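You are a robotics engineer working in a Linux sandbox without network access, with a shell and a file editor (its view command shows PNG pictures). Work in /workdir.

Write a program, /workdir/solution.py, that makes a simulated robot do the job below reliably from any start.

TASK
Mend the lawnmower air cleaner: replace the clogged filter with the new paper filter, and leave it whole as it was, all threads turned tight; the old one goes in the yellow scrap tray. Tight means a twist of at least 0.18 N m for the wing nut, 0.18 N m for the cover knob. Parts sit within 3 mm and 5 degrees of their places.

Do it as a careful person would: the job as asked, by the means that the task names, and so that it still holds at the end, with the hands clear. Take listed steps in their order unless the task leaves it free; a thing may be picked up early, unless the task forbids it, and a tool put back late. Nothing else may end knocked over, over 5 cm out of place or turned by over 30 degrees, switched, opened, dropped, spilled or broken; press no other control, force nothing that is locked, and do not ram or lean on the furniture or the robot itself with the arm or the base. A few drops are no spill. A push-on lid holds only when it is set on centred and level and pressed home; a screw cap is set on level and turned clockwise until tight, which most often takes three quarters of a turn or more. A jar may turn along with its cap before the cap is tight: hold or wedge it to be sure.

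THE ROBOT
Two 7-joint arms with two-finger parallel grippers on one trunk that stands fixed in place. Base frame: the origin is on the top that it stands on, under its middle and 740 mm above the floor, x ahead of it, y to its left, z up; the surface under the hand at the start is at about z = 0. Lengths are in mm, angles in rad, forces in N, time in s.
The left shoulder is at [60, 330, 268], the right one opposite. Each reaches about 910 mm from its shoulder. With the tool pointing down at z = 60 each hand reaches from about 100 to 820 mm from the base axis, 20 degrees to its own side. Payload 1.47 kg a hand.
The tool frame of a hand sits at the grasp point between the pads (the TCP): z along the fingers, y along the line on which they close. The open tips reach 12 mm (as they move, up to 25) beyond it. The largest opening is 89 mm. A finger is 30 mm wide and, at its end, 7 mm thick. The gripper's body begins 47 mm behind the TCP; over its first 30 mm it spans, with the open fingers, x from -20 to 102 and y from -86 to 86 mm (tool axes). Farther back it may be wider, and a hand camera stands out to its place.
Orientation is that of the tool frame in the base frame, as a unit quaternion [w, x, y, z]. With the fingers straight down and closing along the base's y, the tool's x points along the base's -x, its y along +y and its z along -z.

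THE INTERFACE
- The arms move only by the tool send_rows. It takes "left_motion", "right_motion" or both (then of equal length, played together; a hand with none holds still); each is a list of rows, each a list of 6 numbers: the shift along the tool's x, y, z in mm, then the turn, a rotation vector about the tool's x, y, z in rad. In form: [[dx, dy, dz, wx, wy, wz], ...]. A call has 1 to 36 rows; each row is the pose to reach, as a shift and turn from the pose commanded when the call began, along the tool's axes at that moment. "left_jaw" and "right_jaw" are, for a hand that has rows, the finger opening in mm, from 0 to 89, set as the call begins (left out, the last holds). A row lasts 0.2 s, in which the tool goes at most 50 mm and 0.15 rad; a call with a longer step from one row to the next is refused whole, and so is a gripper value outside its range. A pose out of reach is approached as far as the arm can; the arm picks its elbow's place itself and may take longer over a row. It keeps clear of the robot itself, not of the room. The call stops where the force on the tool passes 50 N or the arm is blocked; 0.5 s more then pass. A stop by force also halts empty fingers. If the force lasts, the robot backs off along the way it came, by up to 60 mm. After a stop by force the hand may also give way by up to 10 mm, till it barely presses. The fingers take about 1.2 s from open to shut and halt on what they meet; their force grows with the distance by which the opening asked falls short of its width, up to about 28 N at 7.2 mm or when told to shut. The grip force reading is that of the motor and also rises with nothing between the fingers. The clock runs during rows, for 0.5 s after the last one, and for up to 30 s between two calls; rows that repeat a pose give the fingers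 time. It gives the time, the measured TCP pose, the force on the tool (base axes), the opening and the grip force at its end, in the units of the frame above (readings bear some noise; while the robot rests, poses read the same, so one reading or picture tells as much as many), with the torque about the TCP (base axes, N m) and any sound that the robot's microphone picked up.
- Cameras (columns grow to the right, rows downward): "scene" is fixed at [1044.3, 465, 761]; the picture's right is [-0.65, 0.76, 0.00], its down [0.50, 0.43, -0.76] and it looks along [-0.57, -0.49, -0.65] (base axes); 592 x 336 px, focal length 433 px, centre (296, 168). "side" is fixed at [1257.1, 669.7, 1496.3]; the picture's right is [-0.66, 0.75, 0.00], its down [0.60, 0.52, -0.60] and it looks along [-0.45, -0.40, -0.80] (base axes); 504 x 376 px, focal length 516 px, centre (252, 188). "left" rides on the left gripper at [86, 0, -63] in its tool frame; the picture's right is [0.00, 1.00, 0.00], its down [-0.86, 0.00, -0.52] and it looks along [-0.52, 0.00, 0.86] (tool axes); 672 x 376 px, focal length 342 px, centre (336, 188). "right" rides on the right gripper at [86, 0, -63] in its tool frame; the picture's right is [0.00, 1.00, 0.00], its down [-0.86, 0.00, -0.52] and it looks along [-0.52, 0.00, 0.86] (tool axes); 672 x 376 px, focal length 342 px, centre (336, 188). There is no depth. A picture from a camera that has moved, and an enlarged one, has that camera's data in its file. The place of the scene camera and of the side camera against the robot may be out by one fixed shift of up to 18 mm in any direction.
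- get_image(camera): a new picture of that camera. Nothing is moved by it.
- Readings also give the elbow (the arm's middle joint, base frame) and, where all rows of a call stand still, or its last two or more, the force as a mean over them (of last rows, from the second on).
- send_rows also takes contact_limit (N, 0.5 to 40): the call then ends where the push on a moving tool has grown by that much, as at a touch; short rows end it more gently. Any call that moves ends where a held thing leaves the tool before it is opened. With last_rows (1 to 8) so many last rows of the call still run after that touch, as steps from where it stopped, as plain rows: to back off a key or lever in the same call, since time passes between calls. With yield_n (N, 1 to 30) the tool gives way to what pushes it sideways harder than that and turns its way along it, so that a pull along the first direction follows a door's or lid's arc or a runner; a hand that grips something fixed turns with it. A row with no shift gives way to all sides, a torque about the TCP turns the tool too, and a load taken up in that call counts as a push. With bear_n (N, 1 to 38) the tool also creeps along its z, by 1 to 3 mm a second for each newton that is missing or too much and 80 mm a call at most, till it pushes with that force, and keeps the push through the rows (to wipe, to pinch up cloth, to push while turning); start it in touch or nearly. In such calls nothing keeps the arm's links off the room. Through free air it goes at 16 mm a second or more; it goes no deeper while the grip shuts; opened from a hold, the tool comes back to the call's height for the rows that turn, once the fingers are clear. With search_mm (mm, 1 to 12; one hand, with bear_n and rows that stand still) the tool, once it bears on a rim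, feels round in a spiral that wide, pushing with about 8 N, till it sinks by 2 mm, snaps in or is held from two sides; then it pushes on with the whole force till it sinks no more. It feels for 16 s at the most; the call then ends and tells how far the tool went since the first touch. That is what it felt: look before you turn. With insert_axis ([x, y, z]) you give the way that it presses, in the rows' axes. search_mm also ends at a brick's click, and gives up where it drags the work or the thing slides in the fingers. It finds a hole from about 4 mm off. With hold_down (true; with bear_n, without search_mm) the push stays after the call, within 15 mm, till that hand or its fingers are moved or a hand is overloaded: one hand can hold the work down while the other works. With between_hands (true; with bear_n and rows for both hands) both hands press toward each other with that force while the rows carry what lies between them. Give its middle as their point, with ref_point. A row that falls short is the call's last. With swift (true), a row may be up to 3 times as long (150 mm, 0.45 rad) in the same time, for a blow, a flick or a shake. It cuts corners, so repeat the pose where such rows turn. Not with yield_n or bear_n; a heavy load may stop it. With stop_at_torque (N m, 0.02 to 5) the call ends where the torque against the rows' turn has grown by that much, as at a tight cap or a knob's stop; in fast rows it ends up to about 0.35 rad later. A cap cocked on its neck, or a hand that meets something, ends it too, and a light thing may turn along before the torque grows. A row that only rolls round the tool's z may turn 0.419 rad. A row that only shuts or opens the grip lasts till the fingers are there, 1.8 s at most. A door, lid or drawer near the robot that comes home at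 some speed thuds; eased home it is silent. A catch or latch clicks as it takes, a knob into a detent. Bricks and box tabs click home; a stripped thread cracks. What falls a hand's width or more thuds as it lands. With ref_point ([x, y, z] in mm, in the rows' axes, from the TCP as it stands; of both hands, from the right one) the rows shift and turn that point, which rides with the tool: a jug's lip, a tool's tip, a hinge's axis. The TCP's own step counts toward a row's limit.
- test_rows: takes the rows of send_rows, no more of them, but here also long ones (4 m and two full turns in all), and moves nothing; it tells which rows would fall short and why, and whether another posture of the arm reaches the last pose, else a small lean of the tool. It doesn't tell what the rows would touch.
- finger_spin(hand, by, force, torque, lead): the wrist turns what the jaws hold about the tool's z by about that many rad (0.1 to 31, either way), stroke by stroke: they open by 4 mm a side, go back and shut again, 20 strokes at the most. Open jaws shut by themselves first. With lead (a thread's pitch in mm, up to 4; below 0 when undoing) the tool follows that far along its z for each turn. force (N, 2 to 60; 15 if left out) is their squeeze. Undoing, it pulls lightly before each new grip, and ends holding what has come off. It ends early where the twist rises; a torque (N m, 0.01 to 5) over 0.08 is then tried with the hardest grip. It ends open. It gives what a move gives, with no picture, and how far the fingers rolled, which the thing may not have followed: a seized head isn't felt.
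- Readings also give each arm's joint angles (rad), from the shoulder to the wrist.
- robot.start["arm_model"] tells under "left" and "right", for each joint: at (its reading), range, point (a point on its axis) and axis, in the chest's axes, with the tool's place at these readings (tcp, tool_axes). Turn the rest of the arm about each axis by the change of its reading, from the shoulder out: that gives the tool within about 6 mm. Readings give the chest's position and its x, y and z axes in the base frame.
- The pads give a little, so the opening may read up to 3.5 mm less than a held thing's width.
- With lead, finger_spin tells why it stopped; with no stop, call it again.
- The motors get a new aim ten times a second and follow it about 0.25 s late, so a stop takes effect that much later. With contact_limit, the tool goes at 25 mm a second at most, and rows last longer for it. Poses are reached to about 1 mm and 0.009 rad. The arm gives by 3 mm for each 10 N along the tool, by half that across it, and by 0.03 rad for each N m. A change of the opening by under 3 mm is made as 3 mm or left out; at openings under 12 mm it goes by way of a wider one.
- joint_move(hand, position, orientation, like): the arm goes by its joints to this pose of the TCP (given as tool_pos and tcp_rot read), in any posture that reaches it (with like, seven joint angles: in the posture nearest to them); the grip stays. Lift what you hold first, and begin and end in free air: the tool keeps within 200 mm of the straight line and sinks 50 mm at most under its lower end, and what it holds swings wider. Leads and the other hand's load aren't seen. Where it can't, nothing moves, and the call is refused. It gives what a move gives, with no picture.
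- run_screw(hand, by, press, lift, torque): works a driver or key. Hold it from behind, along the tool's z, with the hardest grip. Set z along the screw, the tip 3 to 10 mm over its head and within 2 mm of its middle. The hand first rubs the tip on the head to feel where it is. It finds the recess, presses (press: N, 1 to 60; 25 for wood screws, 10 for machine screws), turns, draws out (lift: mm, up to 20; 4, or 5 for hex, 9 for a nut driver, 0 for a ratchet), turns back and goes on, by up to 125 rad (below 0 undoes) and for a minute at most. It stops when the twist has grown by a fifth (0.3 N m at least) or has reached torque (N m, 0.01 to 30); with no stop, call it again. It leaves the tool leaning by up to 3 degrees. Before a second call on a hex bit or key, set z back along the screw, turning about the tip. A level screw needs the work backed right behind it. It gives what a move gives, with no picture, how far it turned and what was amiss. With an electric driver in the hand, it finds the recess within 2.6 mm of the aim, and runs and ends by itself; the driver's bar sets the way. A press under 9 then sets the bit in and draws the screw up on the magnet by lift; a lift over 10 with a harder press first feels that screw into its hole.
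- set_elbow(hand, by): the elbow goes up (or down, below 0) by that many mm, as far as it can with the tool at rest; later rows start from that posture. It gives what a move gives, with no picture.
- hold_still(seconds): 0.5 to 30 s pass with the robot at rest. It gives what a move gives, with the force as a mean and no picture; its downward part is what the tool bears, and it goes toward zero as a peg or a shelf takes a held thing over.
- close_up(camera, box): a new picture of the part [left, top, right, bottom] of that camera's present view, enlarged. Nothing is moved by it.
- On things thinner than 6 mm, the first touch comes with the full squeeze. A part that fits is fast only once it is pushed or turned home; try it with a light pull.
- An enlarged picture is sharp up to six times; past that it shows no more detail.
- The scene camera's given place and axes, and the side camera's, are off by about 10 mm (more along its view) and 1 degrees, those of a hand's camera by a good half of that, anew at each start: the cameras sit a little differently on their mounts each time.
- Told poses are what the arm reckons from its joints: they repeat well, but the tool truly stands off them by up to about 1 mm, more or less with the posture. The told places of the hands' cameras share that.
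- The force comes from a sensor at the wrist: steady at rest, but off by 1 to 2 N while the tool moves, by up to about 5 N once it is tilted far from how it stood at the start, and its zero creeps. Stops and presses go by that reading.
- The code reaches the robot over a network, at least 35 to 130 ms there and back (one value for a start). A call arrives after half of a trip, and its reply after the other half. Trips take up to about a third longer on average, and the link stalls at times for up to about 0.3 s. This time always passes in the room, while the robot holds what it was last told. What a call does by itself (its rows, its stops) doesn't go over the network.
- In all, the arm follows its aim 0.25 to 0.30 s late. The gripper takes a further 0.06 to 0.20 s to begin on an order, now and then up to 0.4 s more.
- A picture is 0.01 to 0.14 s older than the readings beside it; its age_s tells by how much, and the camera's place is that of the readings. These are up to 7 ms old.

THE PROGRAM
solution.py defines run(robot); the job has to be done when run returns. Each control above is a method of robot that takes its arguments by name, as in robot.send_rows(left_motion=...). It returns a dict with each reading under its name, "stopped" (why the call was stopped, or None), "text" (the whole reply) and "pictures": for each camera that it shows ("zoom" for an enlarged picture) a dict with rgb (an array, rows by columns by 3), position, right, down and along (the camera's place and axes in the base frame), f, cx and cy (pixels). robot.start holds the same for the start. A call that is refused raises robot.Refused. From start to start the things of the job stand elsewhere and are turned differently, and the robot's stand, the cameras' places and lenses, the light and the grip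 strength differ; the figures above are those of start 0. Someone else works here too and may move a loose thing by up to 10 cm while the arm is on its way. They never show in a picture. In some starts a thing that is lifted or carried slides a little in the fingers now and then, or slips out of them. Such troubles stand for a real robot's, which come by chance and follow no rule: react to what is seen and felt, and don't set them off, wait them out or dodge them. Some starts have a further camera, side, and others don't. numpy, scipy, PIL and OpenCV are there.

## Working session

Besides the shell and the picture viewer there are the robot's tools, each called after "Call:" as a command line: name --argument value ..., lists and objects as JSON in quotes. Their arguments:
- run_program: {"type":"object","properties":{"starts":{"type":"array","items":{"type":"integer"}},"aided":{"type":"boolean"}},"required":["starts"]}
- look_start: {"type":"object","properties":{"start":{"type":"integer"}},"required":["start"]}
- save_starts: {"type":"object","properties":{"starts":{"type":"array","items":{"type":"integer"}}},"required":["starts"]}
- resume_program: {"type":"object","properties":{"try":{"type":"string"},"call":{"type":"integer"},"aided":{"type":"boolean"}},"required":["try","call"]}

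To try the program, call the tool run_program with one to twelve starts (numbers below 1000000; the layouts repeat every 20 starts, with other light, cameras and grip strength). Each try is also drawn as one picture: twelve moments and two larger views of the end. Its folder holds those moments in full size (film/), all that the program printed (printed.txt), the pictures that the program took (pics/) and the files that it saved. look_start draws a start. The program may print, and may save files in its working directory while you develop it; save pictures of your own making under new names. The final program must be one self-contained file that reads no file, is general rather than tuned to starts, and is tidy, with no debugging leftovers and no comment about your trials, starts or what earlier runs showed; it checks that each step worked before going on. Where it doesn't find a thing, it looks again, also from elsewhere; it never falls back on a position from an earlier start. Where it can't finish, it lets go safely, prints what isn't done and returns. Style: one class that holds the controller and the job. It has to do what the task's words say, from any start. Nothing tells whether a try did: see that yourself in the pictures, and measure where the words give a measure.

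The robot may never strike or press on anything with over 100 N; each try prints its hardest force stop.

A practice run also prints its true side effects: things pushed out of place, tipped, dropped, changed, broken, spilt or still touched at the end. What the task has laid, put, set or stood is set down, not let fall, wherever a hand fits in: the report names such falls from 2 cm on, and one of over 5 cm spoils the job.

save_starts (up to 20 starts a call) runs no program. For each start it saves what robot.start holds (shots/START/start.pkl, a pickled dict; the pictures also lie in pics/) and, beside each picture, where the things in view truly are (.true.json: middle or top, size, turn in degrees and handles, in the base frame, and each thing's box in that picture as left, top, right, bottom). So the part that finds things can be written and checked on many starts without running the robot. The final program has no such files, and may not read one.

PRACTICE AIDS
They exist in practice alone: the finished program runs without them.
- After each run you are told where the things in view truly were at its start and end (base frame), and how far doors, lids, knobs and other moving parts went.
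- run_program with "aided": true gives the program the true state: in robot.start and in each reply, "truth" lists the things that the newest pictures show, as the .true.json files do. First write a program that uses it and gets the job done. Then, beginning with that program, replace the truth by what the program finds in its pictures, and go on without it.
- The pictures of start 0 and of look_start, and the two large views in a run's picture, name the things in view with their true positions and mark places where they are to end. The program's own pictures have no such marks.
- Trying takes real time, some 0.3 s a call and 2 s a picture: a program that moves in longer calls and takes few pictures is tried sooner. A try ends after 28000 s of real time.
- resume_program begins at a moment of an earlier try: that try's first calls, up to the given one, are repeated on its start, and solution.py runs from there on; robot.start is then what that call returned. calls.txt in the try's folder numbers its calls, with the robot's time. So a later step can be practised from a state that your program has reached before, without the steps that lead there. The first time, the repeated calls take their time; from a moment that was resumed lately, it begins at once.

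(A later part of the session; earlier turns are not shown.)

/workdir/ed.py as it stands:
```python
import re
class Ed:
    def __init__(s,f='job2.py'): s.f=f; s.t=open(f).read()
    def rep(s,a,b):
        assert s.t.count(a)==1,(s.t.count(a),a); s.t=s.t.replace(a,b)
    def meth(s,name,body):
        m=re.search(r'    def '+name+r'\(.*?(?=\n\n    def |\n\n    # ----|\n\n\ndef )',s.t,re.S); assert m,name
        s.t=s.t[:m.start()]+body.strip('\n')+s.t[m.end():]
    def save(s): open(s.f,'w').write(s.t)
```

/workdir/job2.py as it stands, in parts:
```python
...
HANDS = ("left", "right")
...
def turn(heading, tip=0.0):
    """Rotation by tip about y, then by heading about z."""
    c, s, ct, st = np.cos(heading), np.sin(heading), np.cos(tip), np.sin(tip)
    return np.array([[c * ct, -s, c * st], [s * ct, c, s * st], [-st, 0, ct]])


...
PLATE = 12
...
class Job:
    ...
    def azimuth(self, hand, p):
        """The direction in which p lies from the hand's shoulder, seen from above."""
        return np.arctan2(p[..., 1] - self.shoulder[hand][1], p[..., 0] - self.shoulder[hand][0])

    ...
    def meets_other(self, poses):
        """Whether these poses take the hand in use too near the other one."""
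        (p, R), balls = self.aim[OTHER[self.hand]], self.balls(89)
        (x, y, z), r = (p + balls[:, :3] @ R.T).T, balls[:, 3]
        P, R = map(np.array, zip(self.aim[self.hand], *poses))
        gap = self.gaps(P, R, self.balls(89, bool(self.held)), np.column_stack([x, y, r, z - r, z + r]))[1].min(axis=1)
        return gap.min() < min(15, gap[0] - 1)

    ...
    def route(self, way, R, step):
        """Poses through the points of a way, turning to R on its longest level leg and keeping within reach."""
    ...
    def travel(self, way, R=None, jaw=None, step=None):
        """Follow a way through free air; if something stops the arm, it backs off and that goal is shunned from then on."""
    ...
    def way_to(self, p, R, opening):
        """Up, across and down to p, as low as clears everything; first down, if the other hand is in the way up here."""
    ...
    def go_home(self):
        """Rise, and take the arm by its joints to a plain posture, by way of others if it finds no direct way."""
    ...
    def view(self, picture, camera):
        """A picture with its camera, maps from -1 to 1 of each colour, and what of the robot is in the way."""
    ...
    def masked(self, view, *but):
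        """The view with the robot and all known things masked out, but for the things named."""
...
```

```bash
cd /workdir && cat > p41.py <<'E'
from ed import Ed
e=Ed()
e.rep('''                if abs(y[2]) > 0.5:
''','''                if abs(y[2]) > (0.7 if name == "nut" else 0.5):  # level jaws roll the nut into line as they close
''')
e.rep('''                local = [(u, v, 25, 0, PLATE - 2) for u in (-72, -24, 24, 72) for v in (-47, 0, 47)]
''','''                local = [(u, v, 30, 0, PLATE - 2) for u in (-63, -21, 21, 63) for v in (-38, 0, 38)]
                local += [(u, v, 9, 0, PLATE - 2) for u in np.linspace(-87, 87, 13) for v in np.linspace(-62, 62, 9)
                          if abs(u) > 80 or abs(v) > 55]
''')
e.rep('''                if "left the tool" in reply["text"]:
''','''                if self.held and "left the tool" in reply["text"]:
''')
e.rep('''            self.go_home()
        self.travel(self.way_to(p, R, jaw or 0), R, jaw)
''','''            self.go_home()
        for _ in range(3):  # from beside the other hand, first draw in toward the shoulder
            if self.meets_other([(p, R)]) or not self.meets_other(self.route(self.way_to(p, R, jaw or 0), R, 25)):
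                break
            here, S = self.aim[self.hand]
            self.travel(self.way_to(here - 50 * turn(self.azimuth(self.hand, here))[:, 0], S, 0))
        self.travel(self.way_to(p, R, jaw or 0), R, jaw)
''')
e.rep('''        views = [self.view(self.robot.start["pictures"][hand], hand) for hand in HANDS]
''','''        views = [self.view(picture, camera) for camera, picture in self.robot.start["pictures"].items()]
''')
e.rep('''            masked = [self.masked(view, name) for view in views]
            seeds = [seed''','''            masked = [self.masked(view, name) for view in views if view["camera"] in HANDS or name == "leaflet"]
            seeds = [seed''')
e.save()
E
python p41.py; grep -n "def survey" -A48 job2.py
```

```text
1016:    def survey(self):
1017-        """Find the things, choose the hand that works on the stud, and calibrate the hands' cameras."""
1018-        views = [self.view(picture, camera) for camera, picture in self.robot.start["pictures"].items()]
1019-        for self.hand, side in zip(HANDS, (1, -1)):  # unwinding the last joint draws the elbow in, away from any wall
1020-            p, R = self.aim[self.hand]
1021-            self.play([(p, R @ turn(side * self.state[self.hand + "_joint angles"][6]))], 89)
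1022-        for x, y, roll in ((270, 250, 1.9), (420, 200, 0.8), (250, 200, -0.8)):
1023-            for self.hand, side in zip(HANDS, (1, -1)):
1024-                p = np.array([x, side * y, 430.0])
1025-                self.travel([p], self.axes(self.hand, p, -side * roll), 89)
1026-            views += [self.view(self.order("get_image", camera=hand)["pictures"][hand], hand) for hand in HANDS]
1027-            if self.place_all(views):
1028-                break
1029-        for name in ("carburettor", "tray", "new filter"):
1030-            if name not in self.places:
1031-                raise RuntimeError(f"the {name} is nowhere to be seen")
1032-
1033-        def awkwardness(hand):
1034-            goals = at(self.places["carburettor"], 290), at(self.places["new filter"], 100), self.tray_spot(hand) + 160 * UP
1035-            stud, part, tray = (self.tilt_for(hand, p) for p in goals)
1036-            crowded = self.radius(OTHER[hand], self.places["carburettor"]) < 265
1037-            return (1000 * (stud != 0) + 700 * crowded + 300 * (part != 0) + (300 if tray is None else 200 * tray)
1038-                    + 0.3 * abs(self.radius(hand, self.places["carburettor"]) - 420))
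1039-
1040-        self.main = min(HANDS, key=awkwardness)
1041-        self.hand = other = OTHER[self.main]
1042-        self.use(self.main)
1043-        close = self.calibrate()
1044-        self.tell_ends(close)
1045-        self.refine([self.masked(view, "carburettor") for view in views if view["camera"] == other],
1046-                    "carburettor", self.places["carburettor"], 0.001, calibrate=True)
1047-        self.place_all(views, ("leaflet", "tray", "new filter"))
1048-        self.first_views = [self.masked(view) for view in views + close]
1049-        self.wood = sum(self.from_above(view, view["maps"]["wood"], 0, BENCH) for view in self.first_views)
1050-
1051-    def place_all(self, views, names=("leaflet", "carburettor", "tray", "new filter")):
1052-        """Place things roughly from several wide views; returns whether all were seen."""
1053-        for name in names:
1054-            masked = [self.masked(view, name) for view in views if view["camera"] in HANDS or name == "leaflet"]
1055-            seeds = [seed for spot in self.blobs(masked, name)[:6] for seed in self.seeds(name, spot)[0]]
1056-            seeds += [self.places[name]] if name in self.places else []
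1057-            matches = self.match(masked, name, seeds, 20 if name == "leaflet" else 8)
1058-            self.note(name, [(m[0], sum(o[0] > m[0] - 0.1 for o in matches), m[1]) for m in matches[:1]])
1059-            if matches and matches[0][0] > (0.25 if name in PARTS else 0.55):
1060-                self.places[name] = matches[0][1]
1061-                if name == "leaflet":
1062-                    self.place_wall([self.masked(view) for view in views])
1063-        return all(name in self.places for name in names)
1064-
```

```bash
cd /workdir && wc -l job2.py && sed -n 960,1110p job2.py
```

```text
1482 job2.py
                return
            if "pitch" in PARTS[name]:
                sightings += self.perched(self.look(), name)
        tour, bar = self.tour(self.unsure[name]), 0.85
        for _ in range(44):
            score, rough = max(sightings, key=lambda sighting: sighting[0], default=(0, None))
            if score < bar:
                sightings += self.sightings(itertools.islice(tour, 1), name, checked)
                bar -= 0.15 * (bar - 0.3)
                continue
            self.places[name] = rough
            views = self.look_around(name)
            pose = self.make_out(views, name, rough) if views else None
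            if pose is not None:
                self.places[name] = pose
                del self.unsure[name]
                return
            del self.places[name]
            checked.append(rough[:2])
            bar += 0.08
            sightings += [(score - np.linalg.norm((pose - rough)[:2]) / 1500, pose)
                          for score, pose in self.sightings(views, name, checked)]
            sightings = [other for other in sightings if np.linalg.norm((other[1] - rough)[:2]) > 25]
        raise RuntimeError(f"the {name} is nowhere to be seen")

    def look_at_stud(self, z, roll, aside):
        """Take a picture from height z beside the stud, on whichever side has more room."""
        hand, p = self.hand, at(self.places["carburettor"], z)
        R = self.axes(hand, p, roll)
        P = p - 12 * R[:, 0] + np.outer((aside, -aside), R[:, 1])
        self.hop(P[np.argmin(self.strain(hand, P, np.array([R, R]), 89) + abs(self.radius(hand, P) - 420) / 100)], R)
        return self.look()

    def view_carburettor(self, roll=0.0):
        """Look at the carburettor from close by, past whatever is held, and note where its stud is."""
        hand = self.hand
        height, aside = (self.grip[0][2], PARTS[self.held]["radius"] + 35) if self.held else (35, 0)
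        for trial in range(5):
            self.use(hand)
            view = self.look_at_stud(STUD_TOP + 25 + height, 1.0 - np.sign(round(roll)) if trial % 2 else roll, aside)
            last, pose = self.places["carburettor"], self.detect(view, "carburettor")
            if pose is None and trial and self.stack and not self.held:  # its topmost part may have been knocked askew
                self.astray = self.stack[-1]
                pose = self.detect(view, "carburettor")
            if pose is None:
                if trial % 2:
                    self.find("carburettor")
                continue
            moved = np.linalg.norm((pose - last)[:2])
            if moved <= 1.2 + 7 * self.stack_in_doubt():  # within the error of one picture
                pose[:2] = 0.7 * last[:2] + 0.3 * pose[:2]
            self.places["carburettor"] = pose
            if moved < 15:
                return view
        raise RuntimeError("the carburettor could not be located")

    def survey(self):
        """Find the things, choose the hand that works on the stud, and calibrate the hands' cameras."""
        views = [self.view(picture, camera) for camera, picture in self.robot.start["pictures"].items()]
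        for self.hand, side in zip(HANDS, (1, -1)):  # unwinding the last joint draws the elbow in, away from any wall
            p, R = self.aim[self.hand]
            self.play([(p, R @ turn(side * self.state[self.hand + "_joint angles"][6]))], 89)
        for x, y, roll in ((270, 250, 1.9), (420, 200, 0.8), (250, 200, -0.8)):
            for self.hand, side in zip(HANDS, (1, -1)):
                p = np.array([x, side * y, 430.0])
                self.travel([p], self.axes(self.hand, p, -side * roll), 89)
            views += [self.view(self.order("get_image", camera=hand)["pictures"][hand], hand) for hand in HANDS]
            if self.place_all(views):
                break
        for name in ("carburettor", "tray", "new filter"):
            if name not in self.places:
                raise RuntimeError(f"the {name} is nowhere to be seen")

        def awkwardness(hand):
            goals = at(self.places["carburettor"], 290), at(self.places["new filter"], 100), self.tray_spot(hand) + 160 * UP
            stud, part, tray = (self.tilt_for(hand, p) for p in goals)
            crowded = self.radius(OTHER[hand], self.places["carburettor"]) < 265
            return (1000 * (stud != 0) + 700 * crowded + 300 * (part != 0) + (300 if tray is None else 200 * tray)
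                    + 0.3 * abs(self.radius(hand, self.places["carburettor"]) - 420))

        self.main = min(HANDS, key=awkwardness)
        self.hand = other = OTHER[self.main]
        self.use(self.main)
        close = self.calibrate()
        self.tell_ends(close)
        self.refine([self.masked(view, "carburettor") for view in views if view["camera"] == other],
                    "carburettor", self.places["carburettor"], 0.001, calibrate=True)
        self.place_all(views, ("leaflet", "tray", "new filter"))
        self.first_views = [self.masked(view) for view in views + close]
        self.wood = sum(self.from_above(view, view["maps"]["wood"], 0, BENCH) for view in self.first_views)

    def place_all(self, views, names=("leaflet", "carburettor", "tray", "new filter")):
        """Place things roughly from several wide views; returns whether all were seen."""
        for name in names:
            masked = [self.masked(view, name) for view in views if view["camera"] in HANDS or name == "leaflet"]
            seeds = [seed for spot in self.blobs(masked, name)[:6] for seed in self.seeds(name, spot)[0]]
            seeds += [self.places[name]] if name in self.places else []
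            matches = self.match(masked, name, seeds, 20 if name == "leaflet" else 8)
            self.note(name, [(m[0], sum(o[0] > m[0] - 0.1 for o in matches), m[1]) for m in matches[:1]])
            if matches and matches[0][0] > (0.25 if name in PARTS else 0.55):
                self.places[name] = matches[0][1]
                if name == "leaflet":
                    self.place_wall([self.masked(view) for view in views])
        return all(name in self.places for name in names)

    def place_wall(self, views):
        """The wall is behind the leaflet, on the straight line at which the bench ends."""
        pose, lines = self.places["leaflet"], []
        along, behind = np.meshgrid(np.arange(-800, 800, 10.0), np.arange(110, 210, 2.0))
        clear = [cv2.erode(view["seen"], np.ones((19, 19))) for view in views]
        for R in map(turn, pose[2] + np.arange(-0.26, 0.26, 0.01)):
            grid, darkening = pose[:2] + np.stack([along, behind], axis=-1) @ R[:2, :2].T, 0
            for view, seen in zip(views, clear):
                light = np.log(self.from_above(view, view["rgb"], 0, grid)[..., 1] + 4)
                valid = cv2.erode(self.from_above(view, seen, 0, grid), np.ones((9, 3)))[2:-2]
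                darkening = darkening + (np.clip(light[:-4] - light[4:] - 0.15, 0, 0.5) * valid).sum(axis=1)
            lines.append((darkening.max(), R[:2, 1], pose[:2] @ R[:2, 1] + behind[2 + darkening.argmax(), 0]))
        self.wall = max(lines, key=lambda line: line[0])[1:]
        self.note("wall", self.wall)

    def calibrate(self):
        """View the carburettor from four sides and solve for its stud and the camera's mount together."""
        for _ in range(3):
            views = [self.look_at_stud(*place) for place in ((240, 1.8, 0), (235, 0.6, 45), (295, -0.6, 70), (235, -1.8, 30))]
            masked = [self.masked(view, "carburettor") for view in views]
            _, pose = self.refine(masked, "carburettor", self.places["carburettor"], calibrate=True)
            checks = [self.refine([view], "carburettor", pose) for view in masked]
            self.note("calibration", [(0, *check) for check in checks])
            if all(edges > 0.15 and np.linalg.norm((own - pose)[:2]) < 1.5 for edges, own in checks):
                self.places["carburettor"] = pose
                return views
            self.mount[self.hand] = np.zeros(6)
            self.place_all(views[-1:], ["carburettor"])
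        raise RuntimeError("the camera could not be calibrated")

    def tell_ends(self, views):
        """Point the carburettor's heading at the end of its plate that bears the bright barrel."""
        pose = self.places["carburettor"]
        barrel = (block(np.arange(46, 70, 2), np.arange(-10, 11, 2), [0]) @ turn(pose[2]).T)[None, :, :2]
        ahead, behind = (sum(np.maximum(0, self.from_above(view, view["maps"]["grey"], 55, pose[:2] + end * barrel)).sum()
                             for view in views) for end in (1, -1))
        pose[2] += PI * (behind > ahead)

    # ---- Handling

    def pinches(self, name, pose, wanted):
        """Yields (cost, position, orientation, width, whether it is the grip wanted, foot, axes) for a part at this pose.

        The hand may lean about the line on which its jaws close, and take the part with the middle or an edge of its pads.
        """
        foot, axes = self.frame(name, pose)
```

```bash
cd /workdir && sed -n 1,480p job2.py
```

```text
"""Replace the filter of a lawnmower air cleaner.

Lengths are in mm and angles in rad. A thing's pose is (x, y, heading, tip, floor): where its middle
is, how it is turned, how far its axis is tipped from upright, and the height that it rests on.
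A hand's roll is its turn about the tool's axis, counted from "camera pointing away from the shoulder".
"""
import contextlib
import itertools

import cv2
import numpy as np
from scipy.optimize import minimize
from scipy.spatial.transform import Rotation

PI = np.pi
UP = np.array([0.0, 0.0, 1.0])
DOWN = np.diag([1.0, -1.0, -1.0])
HANDS = ("left", "right")
OTHER = {"left": "right", "right": "left"}


def wrap(angle):
    return (angle + PI) % (2 * PI) - PI


def turn(heading, tip=0.0):
    """Rotation by tip about y, then by heading about z."""
    c, s, ct, st = np.cos(heading), np.sin(heading), np.cos(tip), np.sin(tip)
    return np.array([[c * ct, -s, c * st], [s * ct, c, s * st], [-st, 0, ct]])


def at(xy, z):
    return np.array([xy[0], xy[1], z], float)


def lathe(*rings):
    """Points on a solid of revolution, from (radius, height) pairs."""
    a = np.linspace(0, 2 * PI, 32, endpoint=False)
    return np.concatenate([np.column_stack([r * np.cos(a), r * np.sin(a), 0 * a + z]) for r, z in rings])


def block(xs, ys, zs):
    return np.array([(x, y, z) for x in xs for y in ys for z in zs], float)


# seat: height of its foot on the carburettor; rest: how high over the seat it stops when merely put on the stud;
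# width: where it is gripped for fitting; pitch: of its thread; tips: how far its axis can be from upright once it has fallen.
PARTS = {
    "old filter": dict(radius=28, height=52, seat=78, rest=0, width=56, opening=74, tips=[0.22, PI / 2]),
    "new filter": dict(radius=28, height=52, seat=78, rest=0, width=56, opening=78, tips=[0.22, PI / 2, PI]),
    "nut": dict(radius=17, height=14, seat=130, rest=7.5, width=15.6, opening=46, pitch=1.25, tips=[PI / 2, -PI / 2, 2.29, PI]),
    "cover": dict(radius=38.5, height=82, seat=72, rest=0, width=47.6, opening=68, tips=[0.2, PI / 2, PI]),
    "knob": dict(radius=17, height=19, seat=154, rest=4.6, width=33.5, opening=48, pitch=1.0, tips=[0.42, PI / 2]),
}
# Ways to grip a part, the one for fitting it first: the jaws' directions, how high on it they pinch, and its width there.
RING, ENDS = lathe((1, 0)), np.array([UP, -UP])
GRIPS = {
    "old filter": [(RING, 45, 56), (ENDS, 26, 52)],
    "new filter": [(RING, 41, 56), (ENDS, 26, 52)],
    "nut": [(RING[::16], 7, 15.6), (RING[8::16], 8, 34), (ENDS, 7, 14), (RING[2::4], 7, 32)],
    "cover": [(RING, 76, 47.6), (RING[::2], 20, 76.5), (RING[::2], 45, 76.5)],
    "knob": [(RING, 9.5, 33.5), (ENDS, 9.5, 19)],
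}
BASE, STUD_TOP = 78, 168  # heights of the stud's foot and top
PERCH = 60  # what rests higher than this is up on the carburettor
FINGER = 24  # from the TCP to the fingertips
CLEAR = 2.3  # how far the fingertips stay above what a low part stands on
TOPPLE = 0.95  # a low part that is let go more tipped than this does not fall upright
TIGHT = 0.32  # N m, well over the least that is asked
PLAIN_POSTURE = np.array([0.5, -0.43, 0.0, 1.98, 0.0, 1.59, 0.0])  # joint angles: elbow up, fingers down

# What things look like: a colour, and convex pieces with how much of that colour each shows.
FILTER = [(1, lathe((28, 0), (28, 5))), (0, lathe((27, 5), (27, 46.2))), (1, lathe((28, 46.2), (28, 52))),
          (1, lathe((28, 52))), (0, lathe((4.4, 52.1))), (0, lathe((12, -0.1)))]
SHAPES = {
    "old filter": ("red", FILTER),
    "new filter": ("red", FILTER),
    "nut": ("grey", [(0.6, lathe((8.1, 0), (8.1, 6.7))), (1, lathe((8.1, 6.7))), (0.3, lathe((4.2, 6.8))),
                     *[(value, block((-1.7, 1.7), (7 * s, 16.4 * s), zs))
                       for s in (-1, 1) for value, zs in ((0.6, (3, 12)), (1, (11.5, 12.6)))]]),
    "cover": ("red", [(1, lathe((38.1, 0), (38.1, 59), (35.3, 62.8))), (1, lathe((35.3, 62.8))),
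                      (1, lathe((24.1, 62.8), (24.1, 80), (23.1, 82))), (1, lathe((23.1, 82))),
                      (0, lathe((3.4, 82.1))), (0, lathe((35.5, -0.1)))]),
    "knob": ("black", [(1, lathe((16.6, 0), (16.6, 16.7))), (1, lathe((16.6, 16.7), (3, 19)))]),
    "carburettor": ("green", [(1, block((-95, 95), (-69.5, 69.5), (0, 9.6))), (1, lathe((41, 70), (41, 76)))]),
    "stud": ("grey", [(0.6, lathe((r, low), (r, high)))
                      for r, low, high in ((4, 0, 48), (4, 52, 60), (2.5, 60, 76), (2.5, 76, 90))]),
    "tray": ("yellow", [(1, np.vstack([block((-70, 70), (-50, 50), [0]), block((-75, 75), (-55, 55), [35])]))]),
    "leaflet": ("white", [(1, np.vstack([block(np.linspace(-210, 210, 9), [154 * s - 96], [265 * s])
                                         for s in np.linspace(0, 1, 7)]))]),
}
CORNERS = {name: np.vstack([points for _, points in pieces]) for name, (_, pieces) in SHAPES.items()}
CORNERS["nut"] = np.vstack([CORNERS["nut"], block((-2, 2), (-17, 17), [14])])
SIZES = {name: np.ptp(points, axis=0).max() for name, points in CORNERS.items()}
# The rest of the carburettor: bracket, barrel, bowl, filter base and stud; and the label on its plate.
PLATE = 12
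BODY = [block((58, 76), (-29, 29), (PLATE, 72)), block((-15, 60), (-14, 14), (32, 68)), lathe((16, 14), (16, 40)) + (35, 0, 0),
        lathe((43, 68), (43, 78)), lathe((6, 78), (6, STUD_TOP))]
LABEL = block((-52, 52), (-68, -45), [PLATE])
TRAY_WALLS = [block(xs, ys, (10, 37)) for s in (-1, 1) for xs, ys in (((-76, 76), (50 * s, 57 * s)), ((70 * s, 77 * s), (-56, 56)))]
EASEL = np.vstack([CORNERS["leaflet"], block(np.linspace(-216, 216, 9), (-96, 0, 100), [0])])
MAST = [lathe((50, 0), (50, 90)), block((-115, 76), (-35, 35), (85, 110)), lathe(*[(22, z) for z in range(100, 700, 60)])]
BENCH = np.stack(np.meshgrid(np.arange(-150, 1000, 10.0), np.arange(-800, 800, 10.0), indexing="ij"), axis=-1)


class Job:
    """The controller and the job. A step that goes wrong raises RuntimeError and is tried again."""

    def __init__(self, robot):
        self.robot = robot
        self.mishaps = RuntimeError, ValueError, LookupError, robot.Refused
        self.state = dict(robot.start)
        chest = np.array(robot.start["chest position"])
        self.shoulder = {hand: chest + robot.start["arm_model"][hand]["point"][1] for hand in HANDS}
        self.aim = {hand: self.tool(hand) for hand in HANDS}  # the poses last commanded
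        self.mount = {camera: np.zeros(6) for camera in robot.start["pictures"]}  # shift and turn from its told place
        self.main = self.hand = "right"  # the hand that works on the stud, and the hand in use
        self.stack = ["old filter", "nut", "cover", "knob"]  # what is on the stud, from below
        self.places = {}  # poses of the other things
        self.unsure = {}  # parts that may have fallen or been pushed, and where they were then
        self.astray = None  # a part on the stud that may sit there askew or loose, after a mishap
        self.squeezing = False
        self.held = None
        self.width = 0.0  # the opening at which it is held
        self.grip = None  # the held part's foot and axes in the tool frame
        self.true_grip = False  # whether it is held as was meant, and not just somehow
        self.regrips = 0  # how often it has been set down to get that grip; other grips are tried as this grows
        self.searches = 0  # how often a part has been sought since one was last lifted
        self.released = {}  # the tool's orientation when each part was set down
        self.missed = []  # tool poses from which a part could not be seen, gripped or set down
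        self.first_views = []  # the bench before any part was moved
        self.wood = np.zeros(BENCH.shape[:2])  # evidence that the bench is bare
        self.wall = np.zeros(2), 1000.0  # its normal and its distance from the origin

    # ---- Arm geometry

    def tool(self, hand):
        """A hand's measured position and orientation."""
        w, x, y, z = self.state[hand + "_tcp_rot"]
        return np.array(self.state[hand + "_tool_pos"], float), Rotation.from_quat([x, y, z, w]).as_matrix()

    def tool_at(self, angles):
        """The pose of the hand in use at these joint angles."""
        model = {key: np.array(value) for key, value in self.robot.start["arm_model"][self.hand].items()}
        p, R = model["tcp"], model["tool_axes"].T
        for point, swing in zip(model["point"][::-1], (model["axis"] * (angles - model["at"])[:, None])[::-1]):
            swing = Rotation.from_rotvec(swing).as_matrix()
            p, R = point + swing @ (p - point), swing @ R
        return p + self.state["chest position"], R

    def azimuth(self, hand, p):
        """The direction in which p lies from the hand's shoulder, seen from above."""
        return np.arctan2(p[..., 1] - self.shoulder[hand][1], p[..., 0] - self.shoulder[hand][0])

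    def radius(self, hand, p):
        """How far p lies from the hand's shoulder, seen from above."""
        return np.linalg.norm(p[..., :2] - self.shoulder[hand][:2], axis=-1)

    def axes(self, hand, p, roll, z=-UP):
        """The orientation of a hand at p that has this roll and points along z."""
        x = turn(self.azimuth(hand, p - 200 * z) - roll)[:, 0]
        x = x - x @ z / (1 - z[2]) * (z - UP)
        return np.column_stack([x, np.cross(z, x), z])

    def roll(self, hand, p, R):
        """The roll of a hand at this pose."""
        x, z = R[..., 0], R[..., 2]
        level = x + x[..., 2:] / (1 - z[..., 2:]) * z
        return wrap(self.azimuth(hand, p - 200 * z) - np.arctan2(level[..., 1], level[..., 0]))

    def stretch(self, hand, p, z=-UP):
        """Distance from shoulder to wrist, which can be 649 at the most."""
        out = p - 247 * z - self.shoulder[hand]
        along = (out * z).sum(axis=-1)
        return np.hypot(np.sqrt(np.maximum((out ** 2).sum(axis=-1) - along ** 2, 0)) - 76, along)

    def tilt_for(self, hand, p):
        """The least outward tilt with which the hand reaches p, or None."""
        for tilt in (0, 0.15, 0.3, 0.45, 0.6):
            if self.radius(hand, p) > 200 and self.stretch(hand, p, turn(self.azimuth(hand, p), -tilt) @ -UP) < 630:
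                return tilt
        return None

    # ---- Free space

    def wall_gap(self, p):
        return self.wall[1] - p[..., :2] @ self.wall[0]

    def columns(self, but=None):
        """Obstacles as upright columns (x, y, radius, bottom, top)."""
        columns = [(0, 0, 48, 0, 90), (30, 0, 42, 85, 105), (-70, 0, 42, 0, 125), (0, 0, 20, 0, 900)]
        for hand in HANDS:
            columns += [(*self.shoulder[hand][:2], *size) for size in ((64, 0, 14), (56, 0, 900), (95, 170, 380))]
        for name, pose in self.places.items():
            if name == "leaflet":
                local = [(u, v, 14, 0, min(265, (v + 100) * 1.9))
                         for u in np.linspace(-200, 200, 17) for v in (-86, -66, -46, -20, 10, 45, 85)]
            elif name == "tray":
                local = [(u, v, 4, 0, 35) for u in np.linspace(-72, 72, 11) for v in np.linspace(-52, 52, 8)
                         if abs(u) > 70 or abs(v) > 50] + [(u, 0, 50, 0, 4) for u in (-22, 22)]
            elif name == "carburettor":
                local = [(u, v, 30, 0, PLATE - 2) for u in (-63, -21, 21, 63) for v in (-38, 0, 38)]
                local += [(u, v, 9, 0, PLATE - 2) for u in np.linspace(-87, 87, 13) for v in np.linspace(-62, 62, 9)
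                          if abs(u) > 80 or abs(v) > 55]
                local += [(68, v, 10, 0, 72) for v in (-21, -7, 7, 21)]
                local += [(52, 0, 18, 28, 68), (35, 0, 16, 0, 64), (35, -25, 10, 42, 52)]
                local += [(0, 0, 17, 30, 76), (0, -22, 9, 38, 54), (0, 0, 42, 68, 76), (0, 0, 8, 76, STUD_TOP)]
                local += [(0, 0, PARTS[n]["radius"], 72, PARTS[n]["seat"] + PARTS[n]["height"]) for n in self.stack if n != but]
            else:
                points = np.vstack(self.solids(name, pose))
                local = [(0, 0, np.linalg.norm(points[:, :2] - pose[:2], axis=1).max(), 0, points[:, 2].max())] * (name != but)
            columns += [(*(pose[:2] + turn(pose[2])[:2, :2] @ (u, v)), *size) for u, v, *size in local]
        return np.array(columns, float)

    def balls(self, opening, carried=False):
        """The hand, and what it carries, as balls (x, y, z, radius) in the tool frame."""
        gap, tip = opening / 2, 25 - 13 * (opening / 89) ** 3
        balls = [(0, 0, -125, 45), (0, 0, -185, 48), (0, 0, -247, 60), (86, 0, -66, 20), (55, 0, -85, 18), (-50, 0, -100, 27),
                 (0, -48, -150, 14)]
        for s in (-1, 1):
            balls += [(x, s * (gap + 3), tip - 6, 6) for x in (-9, 0, 9)] + [(x, s * (gap + 6), -3, 9) for x in (-7, 7)]
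            balls += [(0, s * (gap + 11), -24, 16), (0, s * (gap + 21), -55, 20), (0, s * 25, -80, 32)]
        if carried:
            (foot, axes), r, h = self.grip, PARTS[self.held]["radius"], PARTS[self.held]["height"]
            points = np.vstack([lathe((0.6 * r, z))[::4] for z in (0.3 * r, h - 0.3 * r)] + [[0, 0, 0.3 * r]])
            balls += [(*point, 0.45 * r) for point in foot + points @ axes.T]
        return np.array(balls, float)

    def gaps(self, P, R, balls, columns):
        """For each tool pose and ball: its centre, and its distance from the nearest column."""
        centres = P[:, None] + np.einsum("nij,bj->nbi", R, balls[:, :3])
        x, y, z = centres.astype(np.float32).transpose(2, 0, 1)[..., None]
        cx, cy, r, bottom, top = columns.astype(np.float32).T
        across, above = np.hypot(x - cx, y - cy) - r, np.maximum(z - top, bottom - z)
        gap = np.hypot(np.maximum(across, 0), np.maximum(above, 0)) + np.minimum(np.maximum(across, above), 0)
        return centres, gap.min(axis=2) - balls[:, 3]

    def strain(self, hand, P, R, opening, but=None):
        """A cost for each tool pose: near 0 if it is roomy and easy to reach, over 20 if it won't do."""
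        balls, columns, knuckle = self.balls(opening), self.columns(but), min(65, opening / 2 + 30)
        swept = [(x, y, -55 - back, 20) for x, y in ((86, 0), (0, knuckle), (0, -knuckle)) for back in (40, 80)]  # going in and out
        balls = np.vstack([balls, swept])
        centres, gap = self.gaps(P, R, balls, columns)
        gap = np.minimum(gap, np.minimum(self.wall_gap(centres) + 10, 800 - abs(centres[..., 1])) - balls[:, 3])
        gap = np.where(balls[:, 2] < -40, np.minimum(gap, centres[..., 2] - balls[:, 3]) - 5, gap)
        cost = (2 * np.exp(-np.maximum(gap, -40) / 4) + 0.1 * np.exp(-np.maximum(gap, 0) / 30)).sum(axis=1)
        z, roll = R[..., 2], self.roll(hand, P, R)
        lean = np.arccos(np.clip(-z[:, 2], -1, 1))
        cost += lean + 100 * np.maximum(0, abs(roll) - 2.3 + 0.5 * np.minimum(lean, 0.6))
        cost += np.maximum(0, np.maximum(self.stretch(hand, P, z), self.stretch(hand, P - 50 * z, z)) - 632)
        cost += 0.5 * np.maximum(0, 200 - self.radius(hand, P - 247 * z))
        outward = (self.radius(hand, P) - self.radius(hand, P - 100 * z)) / 100
        cost += 4 * np.maximum(0, outward - 0.35) * (self.radius(hand, P) < 680)  # the wrist may flip over
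        cost += 0.3 * np.maximum(0, 230 - self.radius(OTHER[hand], P - 247 * z))
        cost += 0.3 * np.maximum(0, 160 - self.radius(OTHER[hand], P + 86 * R[..., 0] - 63 * z))
        cost += 0.5 * np.maximum(0, 130 - self.wall_gap(P - 322 * z))  # the wrist, once the hand has backed off
        aside = np.cross(self.shoulder[hand] + 250 * UP - P + 247 * z, z)
        aside /= np.linalg.norm(aside, axis=1)[:, None]
        housing = P - 247 * z + 76 * np.cross(z, aside) + 55 * aside  # of the wrist's motor
        cost += 0.5 * np.maximum(0, 60 - self.gaps(housing, R, np.zeros((1, 4)), columns[columns[:, 4] < 300])[1][:, 0])
        if hand == self.hand:  # else the hand in use will make way
            other, wrist = self.aim[OTHER[hand]][0], P - 247 * z
            arm = [P, P - 120 * z] + [wrist + share * (self.shoulder[hand] + 400 * UP - wrist) for share in (0, 0.2, 0.4)]
            cost += 0.3 * np.maximum(0, 190 - np.min([np.hypot(np.linalg.norm((q - other)[:, :2], axis=1),
                                                               2 * np.maximum(0, other[2] - 30 - q[:, 2])) for q in arm], axis=0))
        for p, S in self.missed:
            cost += 6 * (np.linalg.norm(P - p, axis=1) < 50) * (np.einsum("nij,ij->n", R, S) > 2.9)
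        return cost + 0.03 * abs(roll - self.roll(hand, *self.aim[hand]))

    def meets_other(self, poses):
        """Whether these poses take the hand in use too near the other one."""
        (p, R), balls = self.aim[OTHER[self.hand]], self.balls(89)
        (x, y, z), r = (p + balls[:, :3] @ R.T).T, balls[:, 3]
        P, R = map(np.array, zip(self.aim[self.hand], *poses))
        gap = self.gaps(P, R, self.balls(89, bool(self.held)), np.column_stack([x, y, r, z - r, z + r]))[1].min(axis=1)
        return gap.min() < min(15, gap[0] - 1)

    def free_spots(self, name, hands):
        """A few (cost, place) pairs on the bare bench where these hands can set the part down."""
        grid, columns = BENCH.reshape(-1, 2), self.columns(name)
        room = np.linalg.norm(grid[:, None] - columns[:, :2], axis=2) - columns[:, 2] - 35 * (columns[:, 4] > 70)
        bare = 10 * cv2.distanceTransform((self.wood > 0.2).astype(np.uint8), cv2.DIST_L2, 5).ravel()
        room = np.minimum.reduce([room.min(axis=1), bare + 10, self.wall_gap(grid) - 120]) - PARTS[name]["radius"]
        cost = np.linalg.norm(grid - self.places["carburettor"][:2], axis=1)
        cost += 6 * np.maximum(0, 60 - room) + 30 * np.maximum(0, 25 - room)
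        cost += 8 * np.maximum(0, 170 - grid[:, 0]) + 3 * np.maximum(0, abs(grid[:, 1]) - 330)
        for hand in hands:
            r = self.radius(hand, grid)
            cost += 5 * np.maximum(0, np.maximum(280 - r, r - 590))
            cost += 5 * np.maximum(0, 260 - self.radius(OTHER[hand], grid))
        cost += 5 * np.maximum(0, 240 - np.linalg.norm(grid - self.aim[OTHER[self.hand]][0][:2], axis=1))
        spots = []
        for _ in range(6):
            best = np.argmin(cost)
            spots.append((cost[best] / 150, at(grid[best], 0)))
            cost[np.linalg.norm(grid - grid[best], axis=1) < 70] = np.inf
        return [(cost - spots[0][0], spot) for cost, spot in spots]

    def shun(self, spot):
        """Set nothing down here again."""
        self.wood[np.linalg.norm(BENCH - spot[:2], axis=2) < 30] = -1

    # ---- Moving

    def order(self, control, **arguments):
        """Call a control of the robot and keep its readings."""
        reply = getattr(self.robot, control)(**arguments)
        self.state.update(reply)
        return reply

    def rows(self, poses):
        """Poses as rows for the hand in use."""
        (p0, R0), rows = self.aim[self.hand], [np.zeros(6)]
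        for p, R in poses:
            swing = Rotation.from_matrix(R0.T @ R).as_rotvec()
            if np.linalg.norm(swing - rows[-1][3:]) > PI:  # past half a turn: go on the same way round
                swing *= 1 - 2 * PI / np.linalg.norm(swing)
            rows.append(np.append(R0.T @ (p - p0), swing))
        return {self.hand + "_motion": np.round(rows[1:], 5).tolist()}

    def play(self, poses, jaw=None, **limits):
        """Take the hand in use through these poses; returns why it stopped short, or None."""
        steps = []
        for (p, R), (q, S) in zip([self.aim[self.hand]] + poses, poses):
            swing, shift = Rotation.from_matrix(R.T @ S).as_rotvec(), np.linalg.norm(q - p)
            only_rolls = shift < 0.95 and np.linalg.norm(swing[:2]) < 0.03
            n = int(max(shift / 49, np.linalg.norm(swing) / (0.41 if only_rolls else 0.148))) + 1
            steps += [(p + (q - p) * i / n, R @ Rotation.from_rotvec(swing * i / n).as_matrix()) for i in range(1, n + 1)]
        if jaw is not None:
            limits[self.hand + "_jaw"], self.squeezing = float(jaw), jaw == 0
        for i in range(0, len(steps), 36):
            reply = self.order("send_rows", **self.rows(steps[i:i + 36]), **limits)
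            p, R = steps[i:i + 36][-1]
            self.aim[self.hand] = at(p, self.tool(self.hand)[0][2]) if "bear_n" in limits else p, R
            if reply["stopped"] or "out of reach" in reply["text"]:
                self.aim[self.hand] = self.tool(self.hand)
                if self.held and "left the tool" in reply["text"]:
                    raise RuntimeError(f"the {self.held} slipped out of the fingers")
                return reply["stopped"] or "a pose was out of reach"
        return None

    def route(self, way, R, step):
        """Poses through the points of a way, turning to R on its longest level leg and keeping within reach."""
        hand = self.hand
        start, R0 = self.aim[hand]
        ends = np.array([[self.roll(hand, start, R0), *R0[:, 2]], [self.roll(hand, way[-1], R), *R[:, 2]]])
        farthest = max(638, self.stretch(hand, start, R0[:, 2]) + 1, self.stretch(hand, way[-1], R[:, 2]) + 1)
        spans = [np.linalg.norm((b - a)[:2]) for a, b in zip([start] + way, way)]
        turning = int(np.argmax(spans)) if max(spans) > 5 else (len(way) - 1) // 2
        t, poses = np.linspace(0, 1, 100), []
        for leg, end in enumerate(way):
            line = start + np.outer(t, end - start)
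            attitude = ends[0] + np.outer(np.clip(t + leg - turning, 0, 1), ends[1] - ends[0])
            roll, z = attitude[:, 0], attitude[:, 1:] / np.linalg.norm(attitude[:, 1:], axis=1)[:, None]
            for centre, keep in ((np.zeros(2), 190), (self.shoulder[OTHER[hand]][:2], 290), (self.shoulder[hand][:2], 300)):
                out = line[:, :2] - centre
                r = np.linalg.norm(out, axis=1)
                line[:, :2] += out * np.maximum(0, np.minimum(r[0] + t * (r[-1] - r[0]), keep) / r - 1)[:, None]
            for _ in range(3):
                line[:, :2] -= out / r[:, None] * np.maximum(0, self.stretch(hand, line, z) - farthest)[:, None]
            swing = np.hypot(np.diff(np.unwrap(self.azimuth(hand, line - 200 * z)) - roll), np.linalg.norm(np.diff(z, axis=0), axis=1))
            limit = 0.38 if np.linalg.norm(end - start) < 2 and z[:, 2].max() < -0.9998 else 0.135
            rows = np.append(0, np.cumsum(np.maximum(np.linalg.norm(np.diff(line, axis=0), axis=1) / step, swing / limit) + 1e-9))
            n = int(np.ceil(rows[-1]))
            for done in np.append(np.arange(0.5, n), n) / n if n > 1 else [1]:
                v = np.array([np.interp(done * rows[-1], rows, c) for c in np.column_stack([line, roll, z]).T])
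                poses.append((v[:3], self.axes(hand, v[:3], v[3], v[4:] / np.linalg.norm(v[4:]))))
            start = end
        return poses

    def travel(self, way, R=None, jaw=None, step=None):
        """Follow a way through free air; if something stops the arm, it backs off and that goal is shunned from then on."""
        hand, start = self.hand, self.aim[self.hand]
        poses = self.route(way, start[1] if R is None else R, step or (25 if self.held else 45))
        if self.meets_other(poses):
            self.missed.append(poses[-1])
            raise RuntimeError("the other hand is in the way")
        at_a_time = 8 if self.wall_gap(self.shoulder[hand]) < 450 else len(poses)
        for i in range(0, len(poses), at_a_time):
            self.mind_elbow()
            stop = self.play(poses[i:i + at_a_time], jaw)
            if stop:
                self.missed.append(poses[-1])
                if "out of reach" in stop:
                    self.go_home()
                else:
                    p, R = self.aim[hand]
                    done = np.argmin([np.linalg.norm(q - p) + 100 * np.linalg.norm(S - R) for q, S in poses])
                    self.play(([start] + poses[:done])[:-6:-1])
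                raise RuntimeError(stop)
        (p, R), (q, S) = self.aim[hand], self.tool(hand)
        self.aim[hand] = p + 0.4 * (q - p), Rotation.from_rotvec(0.4 * Rotation.from_matrix(S @ R.T).as_rotvec()).as_matrix() @ R

    def mind_elbow(self):
        """Swing the elbow away from the wall when it has drifted near it."""
        hand, shoulder = self.hand, self.shoulder[self.hand]
        p, R = self.aim[hand]
        side = turn(self.azimuth(hand, p))[:, 1]
        side = side * np.sign(self.wall_gap(shoulder + side) - self.wall_gap(shoulder))
        wrist = p - 247 * R[:, 2] - shoulder
        for _ in range(3):
            elbow = np.array(self.state[hand + "_elbow"])
            away, bend = (elbow - shoulder) @ side, np.linalg.norm(np.cross(elbow - shoulder, wrist)) / np.linalg.norm(wrist)
            if self.wall_gap(elbow) > (220 if away < 0 else 280) or away > min(120, 0.7 * bend):
                return
            self.order("set_elbow", hand=hand, by=-30 if away > 0 else 60)

    def way_to(self, p, R, opening):
        """Up, across and down to p, as low as clears everything; first down, if the other hand is in the way up here."""
        start = self.aim[self.hand][0]
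        columns = self.columns(self.held)
        balls = self.balls(max(opening, self.state[self.hand + "_gripper_width"]), bool(self.held))
        for lowest in (max(start[2], p[2]), p[2]):
            for z in np.arange(lowest, 900, 12):
                way = [at(start, z)] * int(abs(z - start[2]) > 1) + [at(p, z)] + [p] * int(z > p[2] + 1)
                poses = self.route(way, R, 25)
                level = [pose for pose in poses if abs(pose[0][2] - z) < 1.1]
                centres, gap = self.gaps(*map(np.array, zip(*level)), balls, columns[columns[:, 4] < 300])
                if np.minimum(gap, centres[..., 2] - balls[:, 3]).min() > 14:
                    break
            if not self.meets_other(poses):
                break
        return way

    def hop(self, p, R, jaw=None):
        """Go to a pose, over whatever stands in between."""
        self.mind_wrist()
        if self.aim[self.hand][1][2, 2] > -0.88 and not self.reaches(p, R, 0):
            self.go_home()
        for _ in range(3):  # from beside the other hand, first draw in toward the shoulder
            if self.meets_other([(p, R)]) or not self.meets_other(self.route(self.way_to(p, R, jaw or 0), R, 25)):
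                break
            here, S = self.aim[self.hand]
            self.travel(self.way_to(here - 50 * turn(self.azimuth(self.hand, here))[:, 0], S, 0))
        self.travel(self.way_to(p, R, jaw or 0), R, jaw)

    def mind_wrist(self):
        """Straighten out a wrist that has wound up or flipped over."""
        twist, bend = self.state[self.hand + "_joint angles"][4:6]
        if abs(twist) > 1.9 or bend < 0:
            self.go_home()

    def go_home(self):
        """Rise, and take the arm by its joints to a plain posture, by way of others if it finds no direct way."""
        hand, (p, R) = self.hand, self.aim[self.hand]
        self.play(self.route([at(p, max(p[2], 330))], R, 30))
        for shares in np.random.default_rng(0).uniform(0, 1, (30, 7)) ** 2:
            if self.take_posture(PLAIN_POSTURE):
                return
            between = shares * PLAIN_POSTURE + (1 - shares) * self.state[hand + "_joint angles"]
            p = self.tool_at(between)[0]
            if p[2] > 320 and self.wall_gap(p) > 200:
                self.take_posture(between)
        raise RuntimeError("the arm found no way back to a plain posture")

    def take_posture(self, angles):
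        """Go to these joint angles if that is safe; returns whether the arm did."""
        for q in np.linspace(self.state[self.hand + "_joint angles"], angles, 9)[1:]:
            p, R = self.tool_at(q)
            wrist = p - 247 * R[:, 2]
            if wrist[2] > 720 and self.wall_gap(wrist) < 350:  # the wall bears a shelf
                return False
        x, y, z, w = Rotation.from_matrix(R).as_quat()
        try:
            self.order("joint_move", hand=self.hand, position=p.tolist(), orientation=[w, x, y, z], like=angles.tolist())
        except self.robot.Refused:
            return False
        self.aim[self.hand] = self.tool(self.hand)
        return True

    def reaches(self, p, R, back):
        """Whether the arm can hop to `back` mm short of this pose and go in from there."""
        poses = self.route(self.way_to(p - back * R[:, 2], R, 0) + [p], R, 45)
        some = poses[::-(len(poses) // 36 + 1)][::-1]
        return not self.meets_other(poses) and "fall short" not in self.robot.test_rows(**self.rows(some))["text"]

    def slide(self, target, limit, step=5):
        """Go straight to target, gently; returns whether something was touched on the way."""
        p, R = self.aim[self.hand]
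        n = max(1, int(np.ceil(np.linalg.norm(target - p) / step)))
```

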